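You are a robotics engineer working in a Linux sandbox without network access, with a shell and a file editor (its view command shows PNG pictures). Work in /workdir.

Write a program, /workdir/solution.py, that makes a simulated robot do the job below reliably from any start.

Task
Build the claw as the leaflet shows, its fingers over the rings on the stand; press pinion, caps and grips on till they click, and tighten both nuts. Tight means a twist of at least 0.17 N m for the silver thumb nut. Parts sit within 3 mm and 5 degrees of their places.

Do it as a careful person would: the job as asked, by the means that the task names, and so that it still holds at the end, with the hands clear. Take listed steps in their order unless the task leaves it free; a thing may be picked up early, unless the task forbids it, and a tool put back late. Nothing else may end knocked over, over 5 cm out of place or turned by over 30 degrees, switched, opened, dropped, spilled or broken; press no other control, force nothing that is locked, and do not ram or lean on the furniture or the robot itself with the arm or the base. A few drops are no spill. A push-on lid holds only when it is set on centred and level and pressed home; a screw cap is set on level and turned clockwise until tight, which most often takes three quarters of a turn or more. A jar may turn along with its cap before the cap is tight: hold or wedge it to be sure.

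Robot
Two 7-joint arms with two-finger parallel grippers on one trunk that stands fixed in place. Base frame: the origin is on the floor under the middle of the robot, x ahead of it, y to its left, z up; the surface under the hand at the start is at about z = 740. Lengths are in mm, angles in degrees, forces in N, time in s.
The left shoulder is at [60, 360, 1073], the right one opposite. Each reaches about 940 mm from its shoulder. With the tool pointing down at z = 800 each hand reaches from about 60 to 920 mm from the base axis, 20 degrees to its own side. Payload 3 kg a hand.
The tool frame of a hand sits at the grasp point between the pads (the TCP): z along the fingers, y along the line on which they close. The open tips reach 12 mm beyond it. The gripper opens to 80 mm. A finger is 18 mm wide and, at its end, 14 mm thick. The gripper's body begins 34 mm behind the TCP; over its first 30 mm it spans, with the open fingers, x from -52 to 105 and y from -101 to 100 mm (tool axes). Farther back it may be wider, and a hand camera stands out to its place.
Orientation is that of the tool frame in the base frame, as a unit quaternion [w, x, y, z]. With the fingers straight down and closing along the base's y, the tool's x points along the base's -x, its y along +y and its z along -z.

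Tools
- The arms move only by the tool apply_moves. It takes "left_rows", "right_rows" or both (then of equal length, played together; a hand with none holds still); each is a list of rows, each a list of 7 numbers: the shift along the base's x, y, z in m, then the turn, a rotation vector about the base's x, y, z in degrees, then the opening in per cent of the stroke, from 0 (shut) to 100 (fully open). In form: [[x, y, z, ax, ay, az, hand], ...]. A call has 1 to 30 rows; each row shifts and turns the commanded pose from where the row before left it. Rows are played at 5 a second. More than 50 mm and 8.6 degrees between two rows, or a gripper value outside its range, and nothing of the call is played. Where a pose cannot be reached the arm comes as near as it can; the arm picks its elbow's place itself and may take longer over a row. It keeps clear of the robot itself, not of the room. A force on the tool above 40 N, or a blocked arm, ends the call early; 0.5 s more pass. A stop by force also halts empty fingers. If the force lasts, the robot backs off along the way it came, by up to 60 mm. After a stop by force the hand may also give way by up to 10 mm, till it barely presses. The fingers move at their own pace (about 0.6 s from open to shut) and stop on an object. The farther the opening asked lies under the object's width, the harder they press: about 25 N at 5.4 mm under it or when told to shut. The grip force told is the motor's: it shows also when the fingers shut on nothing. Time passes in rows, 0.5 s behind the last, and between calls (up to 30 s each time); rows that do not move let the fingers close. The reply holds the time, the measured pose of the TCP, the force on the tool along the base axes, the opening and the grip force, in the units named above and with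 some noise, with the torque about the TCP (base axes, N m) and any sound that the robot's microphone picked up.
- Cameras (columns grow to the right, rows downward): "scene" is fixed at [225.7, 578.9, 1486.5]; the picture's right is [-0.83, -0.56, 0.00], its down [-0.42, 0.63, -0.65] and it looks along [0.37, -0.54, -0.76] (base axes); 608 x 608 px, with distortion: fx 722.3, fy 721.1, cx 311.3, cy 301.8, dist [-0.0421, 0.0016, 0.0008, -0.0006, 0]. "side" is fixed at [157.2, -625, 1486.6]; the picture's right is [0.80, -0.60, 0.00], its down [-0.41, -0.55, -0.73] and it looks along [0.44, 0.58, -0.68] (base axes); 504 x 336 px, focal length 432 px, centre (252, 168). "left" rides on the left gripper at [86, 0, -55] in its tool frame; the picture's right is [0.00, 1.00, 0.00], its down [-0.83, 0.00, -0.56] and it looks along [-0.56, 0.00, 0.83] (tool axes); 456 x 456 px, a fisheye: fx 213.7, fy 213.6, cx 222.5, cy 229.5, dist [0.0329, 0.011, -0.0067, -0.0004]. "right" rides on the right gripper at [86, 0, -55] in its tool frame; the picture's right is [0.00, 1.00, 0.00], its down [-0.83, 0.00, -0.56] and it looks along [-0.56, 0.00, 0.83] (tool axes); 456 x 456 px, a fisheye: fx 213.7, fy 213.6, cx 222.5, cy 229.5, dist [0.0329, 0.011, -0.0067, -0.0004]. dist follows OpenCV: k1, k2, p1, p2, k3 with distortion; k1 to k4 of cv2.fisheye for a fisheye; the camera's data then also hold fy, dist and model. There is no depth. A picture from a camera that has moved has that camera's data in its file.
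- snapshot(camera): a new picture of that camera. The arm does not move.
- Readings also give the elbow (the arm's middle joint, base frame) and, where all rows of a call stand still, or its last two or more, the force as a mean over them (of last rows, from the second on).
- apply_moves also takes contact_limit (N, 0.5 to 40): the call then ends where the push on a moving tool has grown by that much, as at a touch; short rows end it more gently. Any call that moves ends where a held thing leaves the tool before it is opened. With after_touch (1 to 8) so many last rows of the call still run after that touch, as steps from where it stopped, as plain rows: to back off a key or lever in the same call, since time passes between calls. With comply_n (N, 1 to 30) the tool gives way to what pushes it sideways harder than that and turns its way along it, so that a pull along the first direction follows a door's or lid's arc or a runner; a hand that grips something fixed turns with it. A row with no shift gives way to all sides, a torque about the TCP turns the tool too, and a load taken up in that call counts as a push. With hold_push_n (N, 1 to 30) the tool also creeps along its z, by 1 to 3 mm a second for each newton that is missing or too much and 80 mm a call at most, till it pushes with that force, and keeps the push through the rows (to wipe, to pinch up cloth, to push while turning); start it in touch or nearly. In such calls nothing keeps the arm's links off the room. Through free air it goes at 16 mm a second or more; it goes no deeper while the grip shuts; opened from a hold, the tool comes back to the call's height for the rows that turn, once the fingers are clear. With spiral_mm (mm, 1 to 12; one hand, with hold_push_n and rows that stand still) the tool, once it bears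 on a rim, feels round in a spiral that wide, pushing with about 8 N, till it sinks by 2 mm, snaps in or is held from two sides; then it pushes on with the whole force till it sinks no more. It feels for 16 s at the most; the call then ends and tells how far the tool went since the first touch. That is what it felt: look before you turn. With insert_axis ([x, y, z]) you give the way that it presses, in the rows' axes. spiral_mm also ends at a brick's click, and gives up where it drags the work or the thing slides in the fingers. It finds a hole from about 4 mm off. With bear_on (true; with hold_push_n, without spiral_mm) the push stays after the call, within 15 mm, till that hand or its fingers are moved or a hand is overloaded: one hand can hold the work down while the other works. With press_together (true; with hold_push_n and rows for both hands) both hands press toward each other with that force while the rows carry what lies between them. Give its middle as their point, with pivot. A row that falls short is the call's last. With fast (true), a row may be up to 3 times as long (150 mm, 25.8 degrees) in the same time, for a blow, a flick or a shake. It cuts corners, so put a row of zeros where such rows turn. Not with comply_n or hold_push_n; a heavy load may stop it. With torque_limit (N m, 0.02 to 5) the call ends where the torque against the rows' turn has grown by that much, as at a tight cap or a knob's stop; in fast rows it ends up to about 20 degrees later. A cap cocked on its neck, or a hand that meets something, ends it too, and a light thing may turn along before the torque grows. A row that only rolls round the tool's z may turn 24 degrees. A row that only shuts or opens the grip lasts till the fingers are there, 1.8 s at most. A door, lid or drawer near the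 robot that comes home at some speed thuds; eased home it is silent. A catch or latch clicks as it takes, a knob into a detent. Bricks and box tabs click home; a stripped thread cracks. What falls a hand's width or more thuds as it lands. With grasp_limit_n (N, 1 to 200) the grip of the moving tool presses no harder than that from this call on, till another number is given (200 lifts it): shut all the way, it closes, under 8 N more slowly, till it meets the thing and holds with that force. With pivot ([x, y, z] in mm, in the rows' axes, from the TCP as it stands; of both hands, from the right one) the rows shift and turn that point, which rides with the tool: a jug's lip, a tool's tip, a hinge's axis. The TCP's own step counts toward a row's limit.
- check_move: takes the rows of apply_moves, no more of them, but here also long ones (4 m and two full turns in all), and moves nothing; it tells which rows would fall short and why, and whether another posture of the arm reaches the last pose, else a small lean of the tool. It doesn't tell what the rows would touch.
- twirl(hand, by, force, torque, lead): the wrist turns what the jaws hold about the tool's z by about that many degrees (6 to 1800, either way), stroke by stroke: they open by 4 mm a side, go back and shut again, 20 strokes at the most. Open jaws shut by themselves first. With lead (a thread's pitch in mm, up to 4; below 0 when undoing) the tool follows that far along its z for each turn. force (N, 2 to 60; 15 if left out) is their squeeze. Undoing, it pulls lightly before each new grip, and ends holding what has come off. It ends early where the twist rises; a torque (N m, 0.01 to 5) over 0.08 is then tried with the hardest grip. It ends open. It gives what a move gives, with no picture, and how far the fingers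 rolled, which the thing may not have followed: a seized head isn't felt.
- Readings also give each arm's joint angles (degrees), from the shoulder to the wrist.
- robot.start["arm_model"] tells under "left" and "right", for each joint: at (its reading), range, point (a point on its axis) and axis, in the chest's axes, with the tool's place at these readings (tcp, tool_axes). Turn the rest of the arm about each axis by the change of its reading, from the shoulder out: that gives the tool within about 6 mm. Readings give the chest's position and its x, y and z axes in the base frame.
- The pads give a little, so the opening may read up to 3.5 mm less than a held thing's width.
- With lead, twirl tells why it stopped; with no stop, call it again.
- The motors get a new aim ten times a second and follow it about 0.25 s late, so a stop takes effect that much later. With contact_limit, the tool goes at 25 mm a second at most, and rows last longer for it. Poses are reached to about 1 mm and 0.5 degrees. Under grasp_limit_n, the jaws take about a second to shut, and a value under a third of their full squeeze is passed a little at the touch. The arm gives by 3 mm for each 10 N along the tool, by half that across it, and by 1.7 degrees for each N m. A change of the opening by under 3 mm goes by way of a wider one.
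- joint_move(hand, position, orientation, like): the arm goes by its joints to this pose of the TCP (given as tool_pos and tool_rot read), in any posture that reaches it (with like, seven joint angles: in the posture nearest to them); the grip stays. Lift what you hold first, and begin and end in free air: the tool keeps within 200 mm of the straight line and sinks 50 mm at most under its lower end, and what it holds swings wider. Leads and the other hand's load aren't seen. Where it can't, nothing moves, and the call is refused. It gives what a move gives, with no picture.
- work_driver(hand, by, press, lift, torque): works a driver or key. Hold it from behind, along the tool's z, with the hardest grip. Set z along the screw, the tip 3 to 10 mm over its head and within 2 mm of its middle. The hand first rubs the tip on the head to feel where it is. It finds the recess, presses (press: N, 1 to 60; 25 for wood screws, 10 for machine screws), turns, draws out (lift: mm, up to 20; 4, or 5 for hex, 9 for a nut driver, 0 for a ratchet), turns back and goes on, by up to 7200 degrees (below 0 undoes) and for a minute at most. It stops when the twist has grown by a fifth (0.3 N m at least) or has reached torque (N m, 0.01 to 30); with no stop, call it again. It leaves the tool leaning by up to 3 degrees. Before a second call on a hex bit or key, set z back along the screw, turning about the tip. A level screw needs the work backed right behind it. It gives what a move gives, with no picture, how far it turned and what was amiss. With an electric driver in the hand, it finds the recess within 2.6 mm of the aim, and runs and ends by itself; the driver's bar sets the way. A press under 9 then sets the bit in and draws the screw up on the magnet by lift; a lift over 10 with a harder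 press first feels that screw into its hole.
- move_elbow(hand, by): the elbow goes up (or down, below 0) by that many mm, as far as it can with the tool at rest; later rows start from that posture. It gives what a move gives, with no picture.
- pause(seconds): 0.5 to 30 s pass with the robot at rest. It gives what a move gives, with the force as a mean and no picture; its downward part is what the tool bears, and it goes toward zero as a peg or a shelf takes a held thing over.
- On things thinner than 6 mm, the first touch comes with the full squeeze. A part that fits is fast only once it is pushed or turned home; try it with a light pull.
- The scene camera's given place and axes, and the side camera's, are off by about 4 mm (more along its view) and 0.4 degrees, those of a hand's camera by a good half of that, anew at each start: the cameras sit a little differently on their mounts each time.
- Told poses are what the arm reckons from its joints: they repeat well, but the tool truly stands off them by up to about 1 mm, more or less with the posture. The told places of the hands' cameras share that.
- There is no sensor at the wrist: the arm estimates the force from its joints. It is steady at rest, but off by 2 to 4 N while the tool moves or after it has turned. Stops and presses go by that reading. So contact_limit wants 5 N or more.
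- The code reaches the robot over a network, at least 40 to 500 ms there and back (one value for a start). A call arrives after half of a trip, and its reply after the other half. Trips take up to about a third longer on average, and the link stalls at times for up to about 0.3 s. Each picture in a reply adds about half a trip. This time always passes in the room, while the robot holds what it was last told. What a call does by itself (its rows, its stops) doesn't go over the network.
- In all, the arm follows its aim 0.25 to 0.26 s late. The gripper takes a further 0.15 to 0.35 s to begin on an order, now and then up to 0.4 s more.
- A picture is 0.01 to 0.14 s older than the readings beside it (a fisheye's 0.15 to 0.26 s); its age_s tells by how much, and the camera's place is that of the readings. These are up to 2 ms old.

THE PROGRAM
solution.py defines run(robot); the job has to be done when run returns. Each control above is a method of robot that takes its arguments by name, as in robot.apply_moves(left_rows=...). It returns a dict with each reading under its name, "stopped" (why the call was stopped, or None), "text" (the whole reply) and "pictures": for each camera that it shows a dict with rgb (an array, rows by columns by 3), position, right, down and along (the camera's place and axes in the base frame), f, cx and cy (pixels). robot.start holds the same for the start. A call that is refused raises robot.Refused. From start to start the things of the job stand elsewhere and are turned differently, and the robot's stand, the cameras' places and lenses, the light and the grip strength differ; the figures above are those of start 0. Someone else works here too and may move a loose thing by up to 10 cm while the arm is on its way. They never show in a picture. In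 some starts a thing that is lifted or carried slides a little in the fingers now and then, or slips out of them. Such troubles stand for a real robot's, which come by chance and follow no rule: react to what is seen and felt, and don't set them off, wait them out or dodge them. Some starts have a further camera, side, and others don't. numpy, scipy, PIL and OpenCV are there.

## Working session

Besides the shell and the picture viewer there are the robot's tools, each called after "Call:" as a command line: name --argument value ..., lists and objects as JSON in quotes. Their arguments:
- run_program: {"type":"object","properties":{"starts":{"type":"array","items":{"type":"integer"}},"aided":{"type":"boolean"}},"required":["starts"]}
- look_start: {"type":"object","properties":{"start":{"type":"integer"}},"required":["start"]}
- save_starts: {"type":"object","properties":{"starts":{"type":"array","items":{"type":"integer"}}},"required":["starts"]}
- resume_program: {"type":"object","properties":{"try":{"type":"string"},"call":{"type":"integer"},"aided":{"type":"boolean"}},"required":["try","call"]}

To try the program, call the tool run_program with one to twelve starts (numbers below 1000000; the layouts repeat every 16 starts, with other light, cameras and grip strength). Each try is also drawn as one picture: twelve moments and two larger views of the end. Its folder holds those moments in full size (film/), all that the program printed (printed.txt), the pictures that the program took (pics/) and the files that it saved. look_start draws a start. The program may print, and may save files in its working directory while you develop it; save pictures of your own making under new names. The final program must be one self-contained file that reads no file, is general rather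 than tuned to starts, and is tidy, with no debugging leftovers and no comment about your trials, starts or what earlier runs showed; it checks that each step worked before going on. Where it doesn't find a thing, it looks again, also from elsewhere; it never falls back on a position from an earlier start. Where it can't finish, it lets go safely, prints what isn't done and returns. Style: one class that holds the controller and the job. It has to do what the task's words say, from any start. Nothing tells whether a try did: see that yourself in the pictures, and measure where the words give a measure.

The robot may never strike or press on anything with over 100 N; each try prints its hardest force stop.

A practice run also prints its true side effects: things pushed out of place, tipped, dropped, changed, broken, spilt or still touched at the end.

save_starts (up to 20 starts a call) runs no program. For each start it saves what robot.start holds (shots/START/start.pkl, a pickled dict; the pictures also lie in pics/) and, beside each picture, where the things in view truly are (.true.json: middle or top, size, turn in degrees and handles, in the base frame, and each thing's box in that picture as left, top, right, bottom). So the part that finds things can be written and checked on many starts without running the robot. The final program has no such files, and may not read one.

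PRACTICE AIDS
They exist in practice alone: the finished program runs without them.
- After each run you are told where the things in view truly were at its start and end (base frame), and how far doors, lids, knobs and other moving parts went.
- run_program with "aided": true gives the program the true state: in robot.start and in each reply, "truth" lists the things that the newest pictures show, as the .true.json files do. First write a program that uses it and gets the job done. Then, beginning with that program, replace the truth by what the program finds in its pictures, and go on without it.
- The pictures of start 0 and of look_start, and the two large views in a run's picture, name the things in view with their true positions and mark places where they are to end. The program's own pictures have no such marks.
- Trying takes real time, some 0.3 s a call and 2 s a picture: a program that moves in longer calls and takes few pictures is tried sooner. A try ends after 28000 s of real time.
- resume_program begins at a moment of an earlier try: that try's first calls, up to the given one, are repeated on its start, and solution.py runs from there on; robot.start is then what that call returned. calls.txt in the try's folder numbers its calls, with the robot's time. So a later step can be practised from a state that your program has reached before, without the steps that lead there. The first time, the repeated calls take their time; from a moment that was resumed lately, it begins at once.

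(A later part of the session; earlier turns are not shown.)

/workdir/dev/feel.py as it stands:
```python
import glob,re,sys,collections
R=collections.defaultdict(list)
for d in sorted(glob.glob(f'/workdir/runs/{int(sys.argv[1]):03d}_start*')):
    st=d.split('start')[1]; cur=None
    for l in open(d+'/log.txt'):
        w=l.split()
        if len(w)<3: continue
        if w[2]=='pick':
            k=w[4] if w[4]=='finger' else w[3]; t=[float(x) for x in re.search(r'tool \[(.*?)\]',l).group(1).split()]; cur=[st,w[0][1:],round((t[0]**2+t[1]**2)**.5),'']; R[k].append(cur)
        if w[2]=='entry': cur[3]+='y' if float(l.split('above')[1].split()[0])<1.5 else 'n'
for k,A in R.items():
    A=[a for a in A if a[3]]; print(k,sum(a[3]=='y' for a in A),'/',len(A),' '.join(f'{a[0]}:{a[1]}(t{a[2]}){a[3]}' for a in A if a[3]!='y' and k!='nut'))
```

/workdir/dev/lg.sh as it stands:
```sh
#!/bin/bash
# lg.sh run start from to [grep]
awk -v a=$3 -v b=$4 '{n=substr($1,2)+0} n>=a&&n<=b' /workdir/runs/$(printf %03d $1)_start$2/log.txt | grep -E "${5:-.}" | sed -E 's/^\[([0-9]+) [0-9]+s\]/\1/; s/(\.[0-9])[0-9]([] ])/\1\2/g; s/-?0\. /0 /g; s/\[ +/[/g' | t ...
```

Call:
run_program --starts '[17,19,20,22,23,24,25,26,27,29,30,31]' --aided true

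```text
start 17: the program ran to its end; ended at 720 s after 368 calls; force stops 0; side effects: none; picture: runs/012_start17/film.png
truly, at the start (base frame, mm): claw body middle [688.0, -3.0, 775.0], turned -86.0 degrees; blue servo middle [729.0, -366.0, 758.0], turned 168.0 degrees; geared arm middle [494.0, 200.0, 752.0], turned -145.0 degrees; straight link middle [496.0, 359.0, 752.0], turned -4.0 degrees; left claw finger middle [750.0, 298.0, 755.0], turned -73.0 degrees; short brass spacer middle [634.0, -348.0, 745.0], turned -138.0 degrees; geared arm middle [644.0, 213.0, 756.0], turned 60.0 degrees; straight link middle [506.0, 105.0, 752.0], turned 55.0 degrees; right claw finger middle [764.0, 185.0, 755.0], turned 138.0 degrees; short brass spacer middle [567.0, -164.0, 749.0], turned 80.0 degrees; claw cover middle [722.0, -284.0, 754.0], turned -90.0 degrees; red pinion middle [509.0, -85.0, 748.0], turned -35.0 degrees; push-on cap middle [527.0, -33.0, 746.0], turned -59.0 degrees; push-on cap middle [486.0, -227.0, 746.0], turned -31.0 degrees; rubber grip middle [629.0, -260.0, 753.0], turned -102.0 degrees; silver thumb nut middle [769.0, -223.0, 750.0], turned 47.0 degrees
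truly, at the end (base frame, mm): claw body middle [690.0, -12.0, 775.0], turned -90.0 degrees; blue servo middle [605.0, -44.0, 776.0], turned -91.0 degrees; geared arm middle [660.0, -39.0, 800.0], turned -122.0 degrees; straight link middle [707.0, -30.0, 800.0], turned -107.0 degrees; left claw finger middle [750.0, 298.0, 755.0], turned -73.0 degrees; geared arm middle [661.0, 16.0, 800.0], turned -57.0 degrees; straight link middle [703.0, 14.0, 800.0], turned -53.0 degrees; right claw finger middle [764.0, 185.0, 755.0], turned 138.0 degrees; claw cover middle [657.0, -12.0, 800.0], turned 89.0 degrees; red pinion middle [620.0, -44.0, 796.0], turned 91.0 degrees; push-on cap middle [527.0, -33.0, 746.0], turned -59.0 degrees; push-on cap middle [486.0, -227.0, 746.0], turned -31.0 degrees; rubber grip middle [625.0, -260.0, 753.0], turned -103.0 degrees; silver thumb nut middle [611.0, -12.0, 809.0], turned 139.0 degrees; push-on cap middle [475.0, -45.0, 746.0], turned 75.0 degrees; push-on cap middle [656.0, -457.0, 746.0], turned 4.0 degrees
Stopped because stopped in row 11 (right hand): the torque grew by the amount asked; the commanded pose is now the measured one. Not done: nut, nut, left finger, right finger, cap, cap, cap, cap, grip, grip, fingers over the rings.

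start 19: the program ran to its end; ended at 862 s after 396 calls; force stops 0; side effects: none; picture: runs/012_start19/film.png
truly, at the start (base frame, mm): claw body middle [677.0, -47.0, 775.0], turned -86.0 degrees; blue servo middle [588.0, -296.0, 762.0], turned 163.0 degrees; geared arm middle [595.0, 183.0, 756.0], turned -79.0 degrees; straight link middle [446.0, 283.0, 752.0], turned -37.0 degrees; left claw finger middle [731.0, 202.0, 755.0], turned -90.0 degrees; short brass spacer middle [463.0, -349.0, 745.0], turned -177.0 degrees; geared arm middle [441.0, 127.0, 752.0], turned 164.0 degrees; straight link middle [629.0, 301.0, 752.0], turned -82.0 degrees; right claw finger middle [728.0, 114.0, 755.0], turned -70.0 degrees; short brass spacer middle [794.0, -261.0, 749.0], turned -128.0 degrees; claw cover middle [722.0, -334.0, 754.0], turned -90.0 degrees; red pinion middle [535.0, -183.0, 748.0], turned -156.0 degrees; push-on cap middle [808.0, -156.0, 746.0], turned -7.0 degrees; push-on cap middle [516.0, -293.0, 746.0], turned -13.0 degrees; rubber grip middle [503.0, -360.0, 749.0], turned -135.0 degrees; silver thumb nut middle [535.0, -251.0, 746.0], turned -148.0 degrees
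truly, at the end (base frame, mm): claw body middle [676.0, -50.0, 775.0], turned -86.0 degrees; blue servo middle [593.0, -88.0, 776.0], turned -86.0 degrees; geared arm middle [644.0, -23.0, 800.0], turned -52.0 degrees; straight link middle [691.0, -74.0, 800.0], turned -119.0 degrees; left claw finger middle [731.0, 202.0, 755.0], turned -90.0 degrees; geared arm middle [648.0, -80.0, 800.0], turned -119.0 degrees; straight link middle [687.0, -24.0, 800.0], turned -52.0 degrees; right claw finger middle [728.0, 114.0, 755.0], turned -70.0 degrees; claw cover middle [642.0, -53.0, 800.0], turned 94.0 degrees; red pinion middle [609.0, -87.0, 796.0], turned -15.0 degrees; push-on cap middle [808.0, -156.0, 746.0], turned -7.0 degrees; push-on cap middle [516.0, -293.0, 746.0], turned -13.0 degrees; rubber grip middle [503.0, -360.0, 749.0], turned -135.0 degrees; silver thumb nut middle [597.0, -55.0, 809.0], turned -25.0 degrees; push-on cap middle [632.0, -159.0, 746.0], turned -18.0 degrees; push-on cap middle [731.0, -209.0, 750.0], turned 94.0 degrees
Stopped because stopped in row 22 (right hand): the torque grew by the amount asked; the commanded pose is now the measured one. Not done: nut, nut, left finger, right finger, cap, cap, cap, cap, grip, grip, fingers over the rings.

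start 20: the program ran to its end; ended at 927 s after 406 calls; force stops 0; side effects: none; picture: runs/012_start20/film.png
truly, at the start (base frame, mm): claw body middle [673.0, -67.0, 775.0], turned -89.0 degrees; blue servo middle [585.0, -472.0, 758.0], turned -55.0 degrees; geared arm middle [609.0, 362.0, 752.0], turned 70.0 degrees; straight link middle [509.0, 194.0, 752.0], turned 114.0 degrees; left claw finger middle [731.0, 201.0, 755.0], turned -90.0 degrees; short brass spacer middle [790.0, -256.0, 749.0], turned 149.0 degrees; geared arm middle [426.0, 210.0, 752.0], turned 155.0 degrees; straight link middle [753.0, 258.0, 756.0], turned 97.0 degrees; right claw finger middle [650.0, 119.0, 755.0], turned 81.0 degrees; short brass spacer middle [750.0, -398.0, 745.0], turned 179.0 degrees; claw cover middle [722.0, -334.0, 754.0], turned -90.0 degrees; red pinion middle [680.0, -417.0, 748.0], turned -168.0 degrees; push-on cap middle [508.0, -290.0, 746.0], turned -96.0 degrees; push-on cap middle [892.0, -292.0, 746.0], turned 62.0 degrees; rubber grip middle [516.0, -47.0, 749.0], turned 32.0 degrees; silver thumb nut middle [628.0, -204.0, 750.0], turned 7.0 degrees
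truly, at the end (base frame, mm): claw body middle [673.0, -67.0, 775.0], turned -91.0 degrees; blue servo middle [587.0, -98.0, 776.0], turned -91.0 degrees; geared arm middle [643.0, -95.0, 800.0], turned -123.0 degrees; straight link middle [687.0, -43.0, 800.0], turned -57.0 degrees; left claw finger middle [731.0, 201.0, 755.0], turned -90.0 degrees; geared arm middle [643.0, -38.0, 800.0], turned -58.0 degrees; straight link middle [687.0, -91.0, 800.0], turned -121.0 degrees; right claw finger middle [650.0, 119.0, 755.0], turned 81.0 degrees; claw cover middle [639.0, -67.0, 800.0], turned 89.0 degrees; red pinion middle [603.0, -99.0, 796.0], turned -20.0 degrees; push-on cap middle [508.0, -290.0, 746.0], turned -96.0 degrees; push-on cap middle [892.0, -292.0, 746.0], turned 62.0 degrees; rubber grip middle [516.0, -47.0, 749.0], turned 32.0 degrees; silver thumb nut middle [594.0, -66.0, 809.0], turned 85.0 degrees; push-on cap middle [456.0, -91.0, 746.0], turned -53.0 degrees; push-on cap middle [727.0, -233.0, 750.0], turned -72.0 degrees
Stopped because stopped in row 3 (right hand): the torque grew by the amount asked; the commanded pose is now the measured one. Not done: nut, nut, left finger, right finger, cap, cap, cap, cap, grip, grip, fingers over the rings.

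start 22: the program ran to its end; ended at 897 s after 410 calls; force stops 0; side effects: none; picture: runs/012_start22/film.png
truly, at the start (base frame, mm): claw body middle [700.0, 36.0, 775.0], turned -88.0 degrees; blue servo middle [775.0, -142.0, 762.0], turned 13.0 degrees; geared arm middle [611.0, 431.0, 752.0], turned -123.0 degrees; straight link middle [722.0, 308.0, 756.0], turned -68.0 degrees; left claw finger middle [815.0, 359.0, 751.0], turned -159.0 degrees; short brass spacer middle [789.0, 137.0, 745.0], turned -45.0 degrees; geared arm middle [612.0, 262.0, 756.0], turned -90.0 degrees; straight link middle [520.0, 225.0, 752.0], turned 134.0 degrees; right claw finger middle [731.0, 223.0, 755.0], turned -90.0 degrees; short brass spacer middle [571.0, -316.0, 745.0], turned -64.0 degrees; claw cover middle [722.0, -234.0, 754.0], turned -90.0 degrees; red pinion middle [509.0, 66.0, 748.0], turned 73.0 degrees; push-on cap middle [461.0, -315.0, 746.0], turned 33.0 degrees; push-on cap middle [498.0, 18.0, 746.0], turned 108.0 degrees; rubber grip middle [589.0, -173.0, 753.0], turned -4.0 degrees; silver thumb nut middle [584.0, -88.0, 750.0], turned 73.0 degrees
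truly, at the end (base frame, mm): claw body middle [663.0, 34.0, 775.0], turned -91.0 degrees; blue servo middle [578.0, 4.0, 776.0], turned -92.0 degrees; geared arm middle [634.0, 7.0, 800.0], turned -124.0 degrees; straight link middle [679.0, 12.0, 800.0], turned -115.0 degrees; left claw finger middle [815.0, 359.0, 751.0], turned -159.0 degrees; geared arm middle [635.0, 63.0, 800.0], turned -59.0 degrees; straight link middle [678.0, 58.0, 800.0], turned -58.0 degrees; right claw finger middle [731.0, 223.0, 755.0], turned -90.0 degrees; claw cover middle [630.0, 34.0, 800.0], turned 88.0 degrees; red pinion middle [593.0, 3.0, 796.0], turned -20.0 degrees; push-on cap middle [461.0, -315.0, 746.0], turned 33.0 degrees; push-on cap middle [498.0, 18.0, 746.0], turned 108.0 degrees; rubber grip middle [589.0, -173.0, 753.0], turned -4.0 degrees; silver thumb nut middle [585.0, 36.0, 809.0], turned 134.0 degrees; push-on cap middle [498.0, -115.0, 746.0], turned -78.0 degrees; push-on cap middle [606.0, -213.0, 750.0], turned -23.0 degrees
Stopped because stopped in row 3 (right hand): the torque grew by the amount asked; the commanded pose is now the measured one. Not done: nut, nut, left finger, right finger, cap, cap, cap, cap, grip, grip, fingers over the rings.

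start 23: the program ran to its end; ended at 785 s after 370 calls; force stops 0; side effects: none; picture: runs/012_start23/film.png
truly, at the start (base frame, mm): claw body middle [667.0, 22.0, 775.0], turned -90.0 degrees; blue servo middle [743.0, -175.0, 762.0], turned 77.0 degrees; geared arm middle [632.0, 466.0, 752.0], turned 23.0 degrees; straight link middle [451.0, -5.0, 752.0], turned 135.0 degrees; left claw finger middle [725.0, 311.0, 755.0], turned -88.0 degrees; short brass spacer middle [536.0, -106.0, 745.0], turned -4.0 degrees; geared arm middle [611.0, 264.0, 756.0], turned 110.0 degrees; straight link middle [443.0, 279.0, 752.0], turned -15.0 degrees; right claw finger middle [728.0, 232.0, 755.0], turned -88.0 degrees; short brass spacer middle [514.0, 142.0, 745.0], turned 89.0 degrees; claw cover middle [722.0, -234.0, 754.0], turned -90.0 degrees; red pinion middle [585.0, -145.0, 752.0], turned 33.0 degrees; push-on cap middle [735.0, 132.0, 746.0], turned 19.0 degrees; push-on cap middle [782.0, -307.0, 746.0], turned -108.0 degrees; rubber grip middle [520.0, -244.0, 749.0], turned 151.0 degrees; silver thumb nut middle [787.0, -123.0, 750.0], turned 68.0 degrees
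truly, at the end (base frame, mm): claw body middle [669.0, 18.0, 775.0], turned -90.0 degrees; blue servo middle [584.0, -14.0, 776.0], turned -90.0 degrees; geared arm middle [640.0, -9.0, 800.0], turned -122.0 degrees; straight link middle [683.0, 44.0, 800.0], turned -55.0 degrees; left claw finger middle [725.0, 311.0, 755.0], turned -88.0 degrees; geared arm middle [640.0, 47.0, 800.0], turned -56.0 degrees; straight link middle [684.0, -5.0, 800.0], turned -121.0 degrees; right claw finger middle [728.0, 232.0, 755.0], turned -88.0 degrees; claw cover middle [636.0, 18.0, 800.0], turned 89.0 degrees; red pinion middle [600.0, -14.0, 796.0], turned 163.0 degrees; push-on cap middle [735.0, 132.0, 746.0], turned 19.0 degrees; push-on cap middle [782.0, -307.0, 746.0], turned -108.0 degrees; rubber grip middle [520.0, -244.0, 749.0], turned 151.0 degrees; silver thumb nut middle [590.0, 18.0, 809.0], turned 161.0 degrees; push-on cap middle [593.0, -301.0, 746.0], turned 14.0 degrees; push-on cap middle [484.0, -160.0, 746.0], turned -96.0 degrees
Stopped because stopped in row 19 (right hand): the torque grew by the amount asked; the commanded pose is now the measured one. Not done: nut, nut, left finger, right finger, cap, cap, cap, cap, grip, grip, fingers over the rings.

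start 24: the program ran to its end; ended at 794 s after 367 calls; force stops 0; side effects: none; picture: runs/012_start24/film.png
truly, at the start (base frame, mm): claw body middle [734.0, 56.0, 775.0], turned -92.0 degrees; blue servo middle [676.0, -94.0, 762.0], turned -170.0 degrees; geared arm middle [542.0, 395.0, 752.0], turned -162.0 degrees; straight link middle [506.0, -48.0, 752.0], turned -149.0 degrees; left claw finger middle [715.0, 336.0, 755.0], turned 94.0 degrees; short brass spacer middle [626.0, -208.0, 749.0], turned 94.0 degrees; geared arm middle [544.0, 278.0, 752.0], turned -23.0 degrees; straight link middle [682.0, 189.0, 756.0], turned -45.0 degrees; right claw finger middle [782.0, 209.0, 755.0], turned -90.0 degrees; short brass spacer middle [568.0, 83.0, 745.0], turned 80.0 degrees; claw cover middle [772.0, -234.0, 754.0], turned -90.0 degrees; red pinion middle [719.0, -106.0, 752.0], turned 162.0 degrees; push-on cap middle [791.0, -177.0, 750.0], turned 137.0 degrees; push-on cap middle [782.0, -64.0, 746.0], turned -64.0 degrees; rubber grip middle [804.0, -281.0, 753.0], turned 26.0 degrees; silver thumb nut middle [531.0, -188.0, 746.0], turned 63.0 degrees
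truly, at the end (base frame, mm): claw body middle [737.0, 53.0, 775.0], turned -94.0 degrees; blue servo middle [650.0, 27.0, 776.0], turned -94.0 degrees; geared arm middle [705.0, 27.0, 800.0], turned -131.0 degrees; straight link middle [750.0, 29.0, 800.0], turned -125.0 degrees; left claw finger middle [715.0, 336.0, 755.0], turned 94.0 degrees; geared arm middle [709.0, 84.0, 800.0], turned -59.0 degrees; straight link middle [752.0, 78.0, 800.0], turned -58.0 degrees; right claw finger middle [782.0, 209.0, 755.0], turned -90.0 degrees; short brass spacer middle [748.0, 52.0, 793.0], turned 106.0 degrees; claw cover middle [704.0, 55.0, 800.0], turned 86.0 degrees; red pinion middle [666.0, 26.0, 796.0], turned -50.0 degrees; push-on cap middle [791.0, -177.0, 750.0], turned 137.0 degrees; push-on cap middle [782.0, -64.0, 746.0], turned -64.0 degrees; rubber grip middle [804.0, -281.0, 753.0], turned 26.0 degrees; silver thumb nut middle [658.0, 59.0, 809.0], turned 144.0 degrees; push-on cap middle [537.0, -148.0, 746.0], turned -21.0 degrees
Stopped because stopped in row 3 (right hand): the torque grew by the amount asked; the commanded pose is now the measured one. Not done: nut, nut, left finger, right finger, cap, cap, cap, cap, grip, grip, fingers over the rings.

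start 25: the program ran to its end; ended at 1009 s after 414 calls; force stops 0; side effects: none; picture: runs/012_start25/film.png
truly, at the start (base frame, mm): claw body middle [723.0, -10.0, 775.0], turned -90.0 degrees; blue servo middle [658.0, -146.0, 762.0], turned 133.0 degrees; geared arm middle [531.0, 120.0, 752.0], turned 11.0 degrees; straight link middle [584.0, 356.0, 752.0], turned -38.0 degrees; left claw finger middle [810.0, 178.0, 755.0], turned 67.0 degrees; short brass spacer middle [741.0, -367.0, 745.0], turned 172.0 degrees; geared arm middle [662.0, 174.0, 756.0], turned 98.0 degrees; straight link middle [507.0, 18.0, 752.0], turned 114.0 degrees; right claw finger middle [831.0, 359.0, 751.0], turned -116.0 degrees; short brass spacer middle [870.0, -80.0, 745.0], turned 4.0 degrees; claw cover middle [772.0, -284.0, 754.0], turned -90.0 degrees; red pinion middle [653.0, -367.0, 748.0], turned 131.0 degrees; push-on cap middle [550.0, -90.0, 746.0], turned -77.0 degrees; push-on cap middle [584.0, -380.0, 746.0], turned -11.0 degrees; rubber grip middle [475.0, -206.0, 749.0], turned -64.0 degrees; silver thumb nut middle [503.0, -103.0, 746.0], turned 129.0 degrees
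truly, at the end (base frame, mm): claw body middle [695.0, -22.0, 775.0], turned -98.0 degrees; blue servo middle [606.0, -42.0, 776.0], turned -98.0 degrees; geared arm middle [662.0, -45.0, 800.0], turned -131.0 degrees; straight link middle [709.0, -42.0, 800.0], turned -115.0 degrees; left claw finger middle [810.0, 178.0, 755.0], turned 67.0 degrees; geared arm middle [670.0, 10.0, 800.0], turned -67.0 degrees; straight link middle [712.0, 1.0, 800.0], turned -64.0 degrees; right claw finger middle [831.0, 359.0, 751.0], turned -116.0 degrees; claw cover middle [662.0, -17.0, 800.0], turned 82.0 degrees; red pinion middle [621.0, -44.0, 796.0], turned -96.0 degrees; push-on cap middle [470.0, -20.0, 746.0], turned -64.0 degrees; push-on cap middle [584.0, -380.0, 746.0], turned -11.0 degrees; rubber grip middle [475.0, -206.0, 749.0], turned -64.0 degrees; silver thumb nut middle [617.0, -11.0, 809.0], turned -179.0 degrees; push-on cap middle [726.0, -175.0, 750.0], turned -74.0 degrees; push-on cap middle [877.0, -406.0, 746.0], turned 63.0 degrees
Stopped because stopped in row 3 (right hand): the torque grew by the amount asked; the commanded pose is now the measured one. Not done: nut, nut, left finger, right finger, cap, cap, cap, cap, grip, grip, fingers over the rings.

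start 26: the program ran to its end; ended at 864 s after 398 calls; force stops 0; side effects: none; picture: runs/012_start26/film.png
truly, at the start (base frame, mm): claw body middle [794.0, 34.0, 775.0], turned -90.0 degrees; blue servo middle [934.0, -275.0, 758.0], turned -76.0 degrees; geared arm middle [662.0, 420.0, 752.0], turned 24.0 degrees; straight link middle [604.0, 53.0, 752.0], turned -116.0 degrees; left claw finger middle [844.0, 244.0, 755.0], turned 84.0 degrees; short brass spacer middle [679.0, -332.0, 745.0], turned -170.0 degrees; geared arm middle [712.0, 262.0, 756.0], turned -90.0 degrees; straight link middle [700.0, 320.0, 756.0], turned 95.0 degrees; right claw finger middle [546.0, 238.0, 751.0], turned -25.0 degrees; short brass spacer middle [540.0, -214.0, 745.0], turned 80.0 degrees; claw cover middle [822.0, -234.0, 754.0], turned -90.0 degrees; red pinion middle [888.0, 168.0, 752.0], turned -113.0 degrees; push-on cap middle [794.0, 136.0, 746.0], turned -52.0 degrees; push-on cap middle [775.0, -139.0, 750.0], turned -124.0 degrees; rubber grip middle [788.0, 188.0, 753.0], turned 134.0 degrees; silver thumb nut middle [747.0, -322.0, 746.0], turned -108.0 degrees
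truly, at the end (base frame, mm): claw body middle [755.0, 30.0, 775.0], turned -90.0 degrees; blue servo middle [670.0, -2.0, 776.0], turned -90.0 degrees; geared arm middle [725.0, 2.0, 800.0], turned -123.0 degrees; straight link middle [770.0, 8.0, 800.0], turned -117.0 degrees; left claw finger middle [844.0, 244.0, 755.0], turned 84.0 degrees; geared arm middle [726.0, 58.0, 800.0], turned -60.0 degrees; straight link middle [769.0, 55.0, 800.0], turned -57.0 degrees; right claw finger middle [546.0, 238.0, 751.0], turned -25.0 degrees; claw cover middle [721.0, 30.0, 800.0], turned 90.0 degrees; red pinion middle [685.0, -2.0, 796.0], turned 91.0 degrees; push-on cap middle [794.0, 136.0, 746.0], turned -52.0 degrees; push-on cap middle [775.0, -139.0, 750.0], turned -124.0 degrees; rubber grip middle [788.0, 188.0, 753.0], turned 134.0 degrees; silver thumb nut middle [747.0, -322.0, 746.0], turned -108.0 degrees; push-on cap middle [832.0, -313.0, 746.0], turned -44.0 degrees; push-on cap middle [762.0, -186.0, 750.0], turned -150.0 degrees
Stopped because stopped in row 4 (left hand): the torque grew by the amount asked; the commanded pose is now the measured one. Not done: nut, nut, left finger, right finger, cap, cap, cap, cap, grip, grip, fingers over the rings.

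start 27: the program ran to its end; ended at 940 s after 407 calls; force stops 0; side effects: none; picture: runs/012_start27/film.png
truly, at the start (base frame, mm): claw body middle [733.0, 0.0, 775.0], turned -90.0 degrees; blue servo middle [655.0, -173.0, 762.0], turned -49.0 degrees; geared arm middle [538.0, 216.0, 752.0], turned 33.0 degrees; straight link middle [527.0, 49.0, 752.0], turned 81.0 degrees; left claw finger middle [766.0, 229.0, 755.0], turned -165.0 degrees; short brass spacer middle [545.0, -22.0, 745.0], turned -42.0 degrees; geared arm middle [676.0, 193.0, 756.0], turned -76.0 degrees; straight link middle [579.0, 310.0, 752.0], turned 133.0 degrees; right claw finger middle [788.0, 405.0, 751.0], turned -137.0 degrees; short brass spacer middle [840.0, -100.0, 745.0], turned -94.0 degrees; claw cover middle [772.0, -284.0, 754.0], turned -90.0 degrees; red pinion middle [518.0, -130.0, 748.0], turned -122.0 degrees; push-on cap middle [684.0, -423.0, 746.0], turned 28.0 degrees; push-on cap middle [677.0, -114.0, 746.0], turned 119.0 degrees; rubber grip middle [602.0, -368.0, 749.0], turned -40.0 degrees; silver thumb nut middle [612.0, -320.0, 750.0], turned 86.0 degrees
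truly, at the end (base frame, mm): claw body middle [699.0, 4.0, 775.0], turned -90.0 degrees; blue servo middle [614.0, -28.0, 776.0], turned -90.0 degrees; geared arm middle [670.0, -24.0, 800.0], turned -123.0 degrees; straight link middle [714.0, 28.0, 800.0], turned -59.0 degrees; left claw finger middle [766.0, 229.0, 755.0], turned -165.0 degrees; geared arm middle [671.0, 32.0, 800.0], turned -61.0 degrees; straight link middle [713.0, -21.0, 800.0], turned -125.0 degrees; right claw finger middle [788.0, 405.0, 751.0], turned -137.0 degrees; claw cover middle [666.0, 4.0, 800.0], turned 90.0 degrees; red pinion middle [630.0, -28.0, 796.0], turned -16.0 degrees; push-on cap middle [684.0, -423.0, 746.0], turned 28.0 degrees; push-on cap middle [677.0, -114.0, 746.0], turned 119.0 degrees; rubber grip middle [602.0, -368.0, 749.0], turned -40.0 degrees; silver thumb nut middle [620.0, 5.0, 809.0], turned 134.0 degrees; push-on cap middle [752.0, -217.0, 750.0], turned 136.0 degrees; push-on cap middle [523.0, -252.0, 746.0], turned -88.0 degrees
Stopped because stopped in row 17 (right hand): the torque grew by the amount asked; the commanded pose is now the measured one. Not done: nut, nut, left finger, right finger, cap, cap, cap, cap, grip, grip, fingers over the rings.

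start 29: the program ran to its end; ended at 919 s after 389 calls; force stops 0; side effects: none; picture: runs/012_start29/film.png
truly, at the start (base frame, mm): claw body middle [738.0, 23.0, 775.0], turned -91.0 degrees; blue servo middle [546.0, -66.0, 758.0], turned -144.0 degrees; geared arm middle [662.0, 328.0, 756.0], turned -90.0 degrees; straight link middle [508.0, 254.0, 752.0], turned 94.0 degrees; left claw finger middle [817.0, 444.0, 751.0], turned 72.0 degrees; short brass spacer middle [532.0, -154.0, 745.0], turned -103.0 degrees; geared arm middle [480.0, 89.0, 752.0], turned 88.0 degrees; straight link middle [570.0, 435.0, 752.0], turned 176.0 degrees; right claw finger middle [718.0, 228.0, 755.0], turned -177.0 degrees; short brass spacer middle [600.0, -343.0, 745.0], turned 26.0 degrees; claw cover middle [772.0, -234.0, 754.0], turned -90.0 degrees; red pinion middle [502.0, -268.0, 748.0], turned 38.0 degrees; push-on cap middle [656.0, 229.0, 750.0], turned 122.0 degrees; push-on cap middle [877.0, -168.0, 746.0], turned -162.0 degrees; rubber grip middle [634.0, -118.0, 753.0], turned 149.0 degrees; silver thumb nut middle [816.0, -312.0, 746.0], turned 171.0 degrees
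truly, at the end (base frame, mm): claw body middle [738.0, 18.0, 775.0], turned -91.0 degrees; blue servo middle [653.0, -13.0, 776.0], turned -91.0 degrees; geared arm middle [708.0, -9.0, 800.0], turned -122.0 degrees; straight link middle [752.0, 43.0, 800.0], turned -56.0 degrees; left claw finger middle [817.0, 444.0, 751.0], turned 72.0 degrees; geared arm middle [708.0, 47.0, 800.0], turned -57.0 degrees; straight link middle [752.0, -6.0, 800.0], turned -121.0 degrees; right claw finger middle [718.0, 228.0, 755.0], turned -177.0 degrees; claw cover middle [704.0, 19.0, 800.0], turned 89.0 degrees; red pinion middle [668.0, -13.0, 796.0], turned 158.0 degrees; push-on cap middle [656.0, 229.0, 750.0], turned 122.0 degrees; push-on cap middle [877.0, -168.0, 746.0], turned -162.0 degrees; rubber grip middle [634.0, -118.0, 753.0], turned 149.0 degrees; silver thumb nut middle [816.0, -312.0, 746.0], turned 171.0 degrees; push-on cap middle [759.0, -183.0, 750.0], turned -147.0 degrees; push-on cap middle [555.0, -187.0, 746.0], turned -112.0 degrees
Stopped because stopped in row 10 (right hand): the torque grew by the amount asked; the commanded pose is now the measured one. Not done: nut, nut, left finger, right finger, cap, cap, cap, cap, grip, grip, fingers over the rings.

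start 30: the program ran to its end; ended at 818 s after 394 calls; force stops 1, the hardest at 40 N; side effects: none; picture: runs/012_start30/film.png
truly, at the start (base frame, mm): claw body middle [673.0, 90.0, 775.0], turned -90.0 degrees; blue servo middle [454.0, -1.0, 758.0], turned -9.0 degrees; geared arm middle [481.0, 308.0, 752.0], turned 111.0 degrees; straight link middle [755.0, 475.0, 752.0], turned 174.0 degrees; left claw finger middle [617.0, 263.0, 755.0], turned -6.0 degrees; short brass spacer middle [823.0, 67.0, 745.0], turned -58.0 degrees; geared arm middle [523.0, 406.0, 752.0], turned 30.0 degrees; straight link middle [729.0, 189.0, 752.0], turned 96.0 degrees; right claw finger middle [731.0, 273.0, 755.0], turned -90.0 degrees; short brass spacer middle [588.0, -50.0, 749.0], turned -127.0 degrees; claw cover middle [722.0, -184.0, 754.0], turned -90.0 degrees; red pinion middle [624.0, -319.0, 748.0], turned -151.0 degrees; push-on cap middle [527.0, 211.0, 746.0], turned 25.0 degrees; push-on cap middle [478.0, 112.0, 746.0], turned -24.0 degrees; rubber grip middle [712.0, -112.0, 753.0], turned -137.0 degrees; silver thumb nut middle [583.0, -153.0, 750.0], turned 8.0 degrees
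truly, at the end (base frame, mm): claw body middle [633.0, 90.0, 775.0], turned -90.0 degrees; blue servo middle [548.0, 58.0, 776.0], turned -90.0 degrees; geared arm middle [603.0, 119.0, 800.0], turned -54.0 degrees; straight link middle [646.0, 65.0, 800.0], turned -125.0 degrees; left claw finger middle [617.0, 263.0, 755.0], turned -6.0 degrees; geared arm middle [603.0, 61.0, 800.0], turned -126.0 degrees; straight link middle [647.0, 115.0, 800.0], turned -56.0 degrees; right claw finger middle [731.0, 273.0, 755.0], turned -90.0 degrees; claw cover middle [600.0, 90.0, 800.0], turned 90.0 degrees; red pinion middle [564.0, 58.0, 796.0], turned -47.0 degrees; push-on cap middle [527.0, 211.0, 746.0], turned 25.0 degrees; push-on cap middle [478.0, 112.0, 746.0], turned -24.0 degrees; rubber grip middle [712.0, -112.0, 753.0], turned -137.0 degrees; silver thumb nut middle [554.0, 90.0, 809.0], turned 135.0 degrees; push-on cap middle [434.0, 16.0, 746.0], turned -46.0 degrees; push-on cap middle [826.0, -63.0, 746.0], turned 85.0 degrees
Stopped because stopped in row 2 (right hand): the torque grew by the amount asked; the commanded pose is now the measured one. Not done: nut, nut, left finger, right finger, cap, cap, cap, cap, grip, grip, fingers over the rings.

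start 31: the program ran to its end; ended at 767 s after 378 calls; force stops 0; side effects: none; picture: runs/012_start31/film.png
truly, at the start (base frame, mm): claw body middle [679.0, 55.0, 775.0], turned -87.0 degrees; blue servo middle [387.0, -165.0, 758.0], turned 168.0 degrees; geared arm middle [785.0, 406.0, 752.0], turned 53.0 degrees; straight link middle [406.0, 254.0, 752.0], turned 83.0 degrees; left claw finger middle [731.0, 301.0, 755.0], turned -90.0 degrees; short brass spacer middle [645.0, -300.0, 745.0], turned -126.0 degrees; geared arm middle [485.0, 75.0, 752.0], turned -1.0 degrees; straight link middle [715.0, 173.0, 756.0], turned -108.0 degrees; right claw finger middle [731.0, 223.0, 755.0], turned -90.0 degrees; short brass spacer middle [614.0, -370.0, 745.0], turned -54.0 degrees; claw cover middle [722.0, -234.0, 754.0], turned -90.0 degrees; red pinion middle [714.0, -114.0, 752.0], turned -46.0 degrees; push-on cap middle [612.0, -321.0, 746.0], turned -47.0 degrees; push-on cap middle [474.0, -55.0, 746.0], turned -164.0 degrees; rubber grip middle [715.0, -169.0, 753.0], turned 68.0 degrees; silver thumb nut middle [586.0, -210.0, 750.0], turned -61.0 degrees
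truly, at the end (base frame, mm): claw body middle [681.0, 53.0, 775.0], turned -88.0 degrees; blue servo middle [598.0, 18.0, 776.0], turned -88.0 degrees; geared arm middle [653.0, 24.0, 800.0], turned -121.0 degrees; straight link middle [696.0, 30.0, 800.0], turned -120.0 degrees; left claw finger middle [731.0, 301.0, 755.0], turned -90.0 degrees; geared arm middle [652.0, 80.0, 800.0], turned -57.0 degrees; straight link middle [694.0, 79.0, 800.0], turned -53.0 degrees; right claw finger middle [731.0, 223.0, 755.0], turned -90.0 degrees; claw cover middle [648.0, 52.0, 800.0], turned 92.0 degrees; red pinion middle [613.0, 19.0, 796.0], turned 95.0 degrees; push-on cap middle [612.0, -321.0, 746.0], turned -47.0 degrees; push-on cap middle [474.0, -55.0, 746.0], turned -164.0 degrees; rubber grip middle [715.0, -169.0, 753.0], turned 68.0 degrees; silver thumb nut middle [586.0, -210.0, 750.0], turned -61.0 degrees; push-on cap middle [793.0, -87.0, 750.0], turned -71.0 degrees; push-on cap middle [686.0, -302.0, 746.0], turned -119.0 degrees
Stopped because stopped in row 11 (right hand): the torque grew by the amount asked; the commanded pose is now the measured one. Not done: nut, nut, left finger, right finger, cap, cap, cap, cap, grip, grip, fingers over the rings.
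```

```bash
cd /workdir; for s in 17 19 20 22 23 24 25 26 27 29 30 31; do echo "== $s"; grep -E "SETBACK|STOPPED|relocate|drawn|unwind|straighten|line up|REFUSED" runs/012_start$s/log.txt | grep -v "torque grew" | cut -c1-170; done
```

```text
== 17
[188 360s] SETBACK the nut lies otherwise than it seemed
== 19
[40 85s] SETBACK the servo is not where it was seen
[158 300s] unwind [-79.3, -35.5, 86.6, 123.9, 39.6, 64.7, -13.0]
[262 538s] SETBACK the nut is not tight
== 20
[145 317s] relocate inf
[293 685s] SETBACK the nut is not tight
== 22
[153 296s] relocate inf
[158 320s] drawn [-40.19  -0.96   0.19] 4.1
[288 623s] SETBACK the nut is not tight
== 23
[253 529s] SETBACK the nut is not tight
[276 602s] SETBACK the nut is not tight
== 24
== 25
[137 327s] relocate inf
[154 373s] drawn [-40.06  -0.43   0.68] 3.9
[289 727s] SETBACK the nut is not tight
== 26
[51 129s] drawn [-39.74  -0.14  -0.31] 4.3
[54 134s] relocate inf
[289 640s] SETBACK the nut is not tight
== 27
[79 164s] SETBACK the arm is not where it was seen
[147 313s] relocate inf
[152 332s] drawn [-40.04   1.27  -0.02] 4.2
[292 648s] SETBACK the nut is not tight
[315 722s] SETBACK the nut is not tight
== 29
[206 464s] relocate inf
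[287 683s] SETBACK the nut is not tight
== 30
[63 140s] SETBACK the arm is not where it was seen
[118 255s] relocate inf
[161 349s] STOPPED stopped in row 2 (left hand): the force on the tool passed its limit at 40 N (the readings are from after the stop); the commanded pose is now the meas
[161 349s] SETBACK stopped in row 2 (left hand): the force on the tool passed its limit at 40 N (the readings are from after the stop); the commanded pose is now the meas
[163 351s] relocate inf
[179 393s] drawn [-39.65   1.4    0.46] 3.9
== 31
[106 208s] relocate inf
[153 304s] unwind [-109.3, -0.1, 124.6, 126.4, 0.3, 53.5, 15.1]
[172 344s] unwind [-77.5, -25.5, 87.9, 125.1, 29.7, 59.3, -6.0]
[276 578s] SETBACK the nut is not tight
```

```bash
cd /workdir; python dev/feel.py 12; for s in 17 25; do dev/lg.sh 12 $s 0 2000 "=====|stroke|twist|yaw|torque|built nut" | cut -c1-110; done
```

```text
servo 7 / 12 20:34(t0)nnnnny 22:34(t0)nnnny 27:34(t0)ny 29:34(t0)ny 30:34(t0)ny
arm 23 / 24 31:51(t15)ny
pinion 9 / 12 24:84(t0)ny 29:90(t0)nnny 30:96(t0)ny
link 24 / 24 
spacer 24 / 24 
cover 11 / 12 27:199(t0)nny
nut 12 / 12 
cap 0 / 0 
34 ===== 0 servo
51 ===== 1 arm
68 ===== 2 arm
84 ===== 3 pinion
101 ===== 4 link
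117 ===== 5 link
134 ===== 6 spacer
151 ===== 7 spacer
169 ===== 8 cover
186 ===== 9 nut
189 ===== 9 nut
208 built nut [-0.2 -0.0 3.7 0 ] 0.64
213 stroke 3.7 [-33.9 -0.3 35.3] 23.2
217 stroke 3.2 [-34.0 2.1 34.6] 22.9
221 stroke 2.7 [-33.5 -1.8 34.9] 22.9
225 stroke 2.1 [-34.9 1.9 33.5] 22.9
229 stroke 1.6 [-34.7 -0.1 32.6] 22.9
233 stroke 1.1 [-33.9 0.8 32.2] 22.9
237 stroke 0.5 [-33.6 -1.3 32.1] 22.9
241 stroke 0.0 [-34.2 0.3 31.3] 22.9
244 yaw 198.4 24.9
245 STOPPED stopped in row 12 (right hand): the torque grew by the amount asked; the commanded pose is now the
245 SETBACK stopped in row 12 (right hand): the torque grew by the amount asked; the commanded pose is now the
248 built nut [-0.0 -0.1 -0.4 0 ] 0.54
251 yaw 197.8 24.8
252 STOPPED stopped in row 13 (right hand): the torque grew by the amount asked; the commanded pose is now the
252 SETBACK stopped in row 13 (right hand): the torque grew by the amount asked; the commanded pose is now the
255 built nut [-0.0 0.0 -0.1 0 ] 0.5
259 stroke -0.1 [-33.7 -0.2 31.0] 23.2
262 yaw 197.9 25.3
263 STOPPED stopped in row 3 (right hand): the torque grew by the amount asked; the commanded pose is now the 
263 SETBACK stopped in row 3 (right hand): the torque grew by the amount asked; the commanded pose is now the 
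266 built nut [-0.0 -0.1 -0.0 0 ] 0.57
270 stroke -0.0 [-32.8 0.2 31.7] 22.9
273 yaw 197.8 24.8
274 twist [False] 158.1 [-35.0 1.1 32.5]
276 yaw 157.6 24.9
277 STOPPED stopped in row 4 (right hand): the torque grew by the amount asked; the commanded pose is now the 
277 SETBACK stopped in row 4 (right hand): the torque grew by the amount asked; the commanded pose is now the 
280 built nut [0.0 0.1 -0.2 0 ] 0.47
284 stroke -0.2 [-33.1 -0.4 31.5] 23.2
287 yaw 197.6 24.6
288 STOPPED stopped in row 6 (right hand): the torque grew by the amount asked; the commanded pose is now the 
288 SETBACK stopped in row 6 (right hand): the torque grew by the amount asked; the commanded pose is now the 
291 built nut [-0.0 -0.1 0.3 0 ] 0.53
295 stroke 0.3 [-33.0 0.0 32.6] 23.2
299 stroke -0.2 [-33.9 -0.5 30.7] 23.2
302 yaw 197.8 24.6
303 STOPPED stopped in row 10 (right hand): the torque grew by the amount asked; the commanded pose is now the
303 SETBACK stopped in row 10 (right hand): the torque grew by the amount asked; the commanded pose is now the
306 built nut [-0.0 -0.0 -0.4 0 ] 0.51
309 yaw 197.1 24.5
310 STOPPED stopped in row 10 (right hand): the torque grew by the amount asked; the commanded pose is now the
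310 SETBACK stopped in row 10 (right hand): the torque grew by the amount asked; the commanded pose is now the
313 built nut [-0.1 0.0 -0.3 0 ] 0.51
316 yaw 197.2 25.0
317 STOPPED stopped in row 8 (right hand): the torque grew by the amount asked; the commanded pose is now the 
317 SETBACK stopped in row 8 (right hand): the torque grew by the amount asked; the commanded pose is now the 
320 built nut [-0.1 0 -0.2 0 ] 0.53
324 stroke -0.2 [-33.9 -0.2 31.8] 23.6
327 yaw 197.6 24.9
328 STOPPED stopped in row 10 (right hand): the torque grew by the amount asked; the commanded pose is now the
328 SETBACK stopped in row 10 (right hand): the torque grew by the amount asked; the commanded pose is now the
331 built nut [-0.0 0 -0.1 0 ] 0.49
335 stroke -0.1 [-34.2 -0.1 31.7] 23.6
338 yaw 197.3 25.1
339 STOPPED stopped in row 11 (right hand): the torque grew by the amount asked; the commanded pose is now the
339 SETBACK stopped in row 11 (right hand): the torque grew by the amount asked; the commanded pose is now the
34 ===== 0 servo
51 ===== 1 arm
70 ===== 2 arm
87 ===== 3 pinion
103 ===== 4 link
121 ===== 5 link
137 ===== 6 spacer
185 ===== 7 spacer
202 ===== 8 cover
219 ===== 9 nut
238 built nut [-0.4 -0.2 3.1 0 ] 0.64
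243 stroke 3.1 [-34.9 0.7 34.9] 23.1
247 stroke 2.6 [-33.5 -0.5 33.6] 23.1
251 stroke 2.0 [-33.8 -0.3 33.5] 23.1
255 stroke 1.5 [-33.6 -0.3 32.9] 23.1
259 stroke 1.0 [-33.8 -0.0 32.6] 23.1
263 stroke 0.4 [-33.8 -0.5 31.5] 23.1
267 stroke -0.0 [-33.9 -0.3 31.5] 23.1
270 yaw 197.6 41.8
271 twist [False] 157.7 [-34.2 -0.1 32.9]
273 yaw 157.7 41.7
274 twist [False, False] 117.9 [-34.1 -0.0 32.7]
276 yaw 117.9 41.8
277 twist [False, False, False] 78.0 [-34.0 -0.0 32.6]
279 yaw 78.0 42.0
280 twist [False, False, False, False] 38.0 [-33.9 0.0 32.4]
282 yaw 38.0 42.6
283 twist [False, False, False, False, False] -1.9 [-33.7 -0.2 32.6]
285 yaw -1.9 42.0
286 twist [False, False, False, False, False, False] -41.8 [-33.8 -0.7 32.4]
289 built nut [-0.4 -0.1 -0.5 0 ] 0.66
293 yaw 197.4 42.1
294 twist [False] 157.7 [-34.1 -0.8 32.9]
296 yaw 157.7 41.5
297 STOPPED stopped in row 3 (right hand): the torque grew by the amount asked; the commanded pose is now the 
297 SETBACK stopped in row 3 (right hand): the torque grew by the amount asked; the commanded pose is now the 
300 built nut [-0.2 -0.0 -0.7 0 ] 0.56
303 yaw 197.1 41.9
304 STOPPED stopped in row 9 (right hand): the torque grew by the amount asked; the commanded pose is now the 
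304 SETBACK stopped in row 9 (right hand): the torque grew by the amount asked; the commanded pose is now the 
307 built nut [-0.0 -0.4 0.3 0 ] 0.58
311 stroke 0.3 [-34.1 -0.2 32.1] 23.4
315 stroke -0.1 [-33.5 -0.0 31.4] 23.7
318 yaw 197.3 42.1
319 STOPPED stopped in row 3 (right hand): the torque grew by the amount asked; the commanded pose is now the 
319 SETBACK stopped in row 3 (right hand): the torque grew by the amount asked; the commanded pose is now the 
322 built nut [-0.0 -0.1 -0.1 0 ] 0.6
326 stroke -0.1 [-32.8 -0.3 31.5 ] 23.4
329 yaw 197.7 41.9
330 STOPPED stopped in row 3 (right hand): the torque grew by the amount asked; the commanded pose is now the 
330 SETBACK stopped in row 3 (right hand): the torque grew by the amount asked; the commanded pose is now the 
333 built nut [-0.1 -0.1 -0.0 0 ] 0.57
337 stroke -0.0 [-32.5 -0.0 32.0] 23.4
340 yaw 197.2 42.1
341 STOPPED stopped in row 3 (right hand): the torque grew by the amount asked; the commanded pose is now the 
341 SETBACK stopped in row 3 (right hand): the torque grew by the amount asked; the commanded pose is now the 
344 built nut [-0.1 -0.2 -0.0 0 ] 0.59
348 stroke -0.0 [-33.0 -0.0 31.4] 23.4
351 yaw 197.6 42.0
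352 STOPPED stopped in row 2 (right hand): the torque grew by the amount asked; the commanded pose is now the 
352 SETBACK stopped in row 2 (right hand): the torque grew by the amount asked; the commanded pose is now the 
355 built nut [-0.0 -0.2 -0.0 0 ] 0.55
359 stroke -0.0 [-33.1 -0.6 31.5] 23.1
362 yaw 197.4 42.1
363 STOPPED stopped in row 2 (right hand): the torque grew by the amount asked; the commanded pose is now the 
363 SETBACK stopped in row 2 (right hand): the torque grew by the amount asked; the commanded pose is now the 
366 built nut [-0.1 0.0 0.0 0 ] 0.59
370 stroke 0.0 [-32.1 0.2 31.9] 23.1
373 yaw 197.4 42.2
374 STOPPED stopped in row 3 (right hand): the torque grew by the amount asked; the commanded pose is now the 
374 SETBACK stopped in row 3 (right hand): the torque grew by the amount asked; the commanded pose is now the 
377 built nut [-0.2 0.1 -0.2 0 ] 0.6
381 stroke -0.2 [-32.8 -0.7 31.4] 23.1
384 yaw 196.9 41.7
385 STOPPED stopped in row 3 (right hand): the torque grew by the amount asked; the commanded pose is now the 
385 SETBACK stopped in row 3 (right hand): the torque grew by the amount asked; the commanded pose is now the 
```

```bash
cd /workdir; cat dev/lib.py; cat dev/ed.py
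```

```text
import glob,pickle,json,sys,time,os
sys.path.insert(0,'/workdir/dev')
open('/workdir/dev/_all.py','w').write(''.join(open(_f).read() for _f in sorted(glob.glob('/workdir/src/*.py'))))
exec(compile(open('/workdir/dev/_all.py').read(),'/workdir/dev/_all.py','exec'))
from cam import grid,out,getlog
np.set_printoptions(suppress=True,linewidth=220,precision=2)
NOM=MOUNT
def note(*a): print(*[round(float(x), 2) if isinstance(x, (float, np.floating)) else x for x in a])
def keep(*a): pass
def toolof(rd,h):
    T=np.eye(4); T[:3,:3]=Rotation.from_quat(rd[h+'_tool_rot'],scalar_first=True).as_matrix(); T[:3,3]=rd[h+'_tool_pos']; return T
def mkview(l,mount=NOM):
    h=l['cam']; rd=l['read']; T=toolof(rd,h)
    rgb=l['pic']['rgb'].astype(np.float32)
    return SimpleNamespace(rgb=rgb,lens=l['pic'],tool=T,camera=T@mount,width=rd[h+'_gripper_width'],hand=h,grain=grain(rgb,0.02),tag=l['tag'])
def calls(n,st='*'):
    f=open(glob.glob(f'/workdir/runs/{n:03d}_start{st}/calls.pkl')[0],'rb'); R=[]
    while True:
        try: R.append(pickle.load(f))
        except Exception: return R
def shots(C):
    rd={}; R={}
    for c in C:
        if c['name']=='keep': continue
        if c['name']=='snapshot':
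            h=c['args']['camera']; R[c['n']]=dict(cam=h,read=dict(rd),pic=c['reply']['pictures'][h],tag=c['n'],truth=c['reply'].get('truth'))
        else: rd.update(c['reply'])
    return R
def show(view,items,size=300,pad=8,text='',others=(),gain=1.0,draw=True):
    """items: list of (shape,place); crop round the first"""
    S=[outline(view,s,p,others) for s,p in items]
    at=pixels(view,apply(items[0][1],items[0][0].points)); at=np.clip(at,0,456); lo,hi=at.min(0),at.max(0); c=(lo+hi)/2; w=max(hi-lo)+2*pad; k=size/w
    M=np.array([[-k,0,size/2+k*c[0]],[0,-k,size/2+k*c[1]]]); im=np.clip(cv2.warpAffine(view.rgb,M,(size,size),flags=cv2.INTER_CUBIC)*gain,0,255).astype(np.uint8)
    if draw:
      for s in S:
        for p in s.at@M[:,:2].T+M[:,2]: cv2.circle(im,tuple(np.round(p*16).astype(int)),12,(0,255,0),-1,cv2.LINE_AA,4)
    cv2.putText(im,text,(2,12),0,0.42,(255,0,255)); return im
TK={'blue servo':'servo','geared arm':'arm','straight link':'link','left claw finger':'left finger','right claw finger':'right finger','short brass spacer':'spacer','claw cover':'cover','red pinion':'pinion','push-on cap':'cap','rubber grip':'grip','silver thumb nut':'nut','claw body':'stand'}
TC={'servo':(-5.5,0),'arm':(18.3,0),'link':(25,0),'left finger':(49.5,-13.45),'right finger':(49.5,13.45),'stand':(45,0)}
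def truepose(t):
    k=TK[t['name']]; c=TC.get(k,(0,0)); return k,pose(*t['centre'][:2],t['foot_top_z'][0]+(48 if k=='stand' else 0),t['yaw']+90)@pose(-c[0],-c[1])
def truth(st): return [truepose(t) for t in json.load(open(f'/workdir/shots/{st%16}/pics/000_scene.true.json'))['things']]
def views_of(C):
    S=shots(C); M,O,W=[c['thing'] for c in C if c.get('tag')=='setup'][0][:3]
    def get(n):
        l=S[n]; v=mkview(l,M[l['cam']]); v.tool=pose(*O[v.hand])@v.tool; v.camera=v.tool@M[v.hand]; v.wood=W[v.hand]; v.truth=l['truth']; return v
    return get
def starts_of(n): return sorted(int(d.split('start')[1]) for d in glob.glob(f'/workdir/runs/{n:03d}_start*'))
A,B,C,D,R,J=('/workdir/src/'+x+'.py' for x in('a_geometry','b_kit','c_vision','d_table','e_robot','f_job'))
def sub(f,a,b):
    s=open(f).read(); assert s.count(a)==1,(f,s.count(a),a); open(f,'w').write(s.replace(a,b))
def redef(f,name,text):
    """replace def name(...) block"""
    import re
    s=open(f).read(); m=re.search(r'^( *)def '+name+r'\(',s,re.M); assert m,name
    ind=len(m.group(1)); e=re.compile(r'\n+(?= {0,%d}\S)|\n*\Z'%ind).search(s,m.end())
    open(f,'w').write(s[:m.start()]+text.strip('\n')+s[e.start():])
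```

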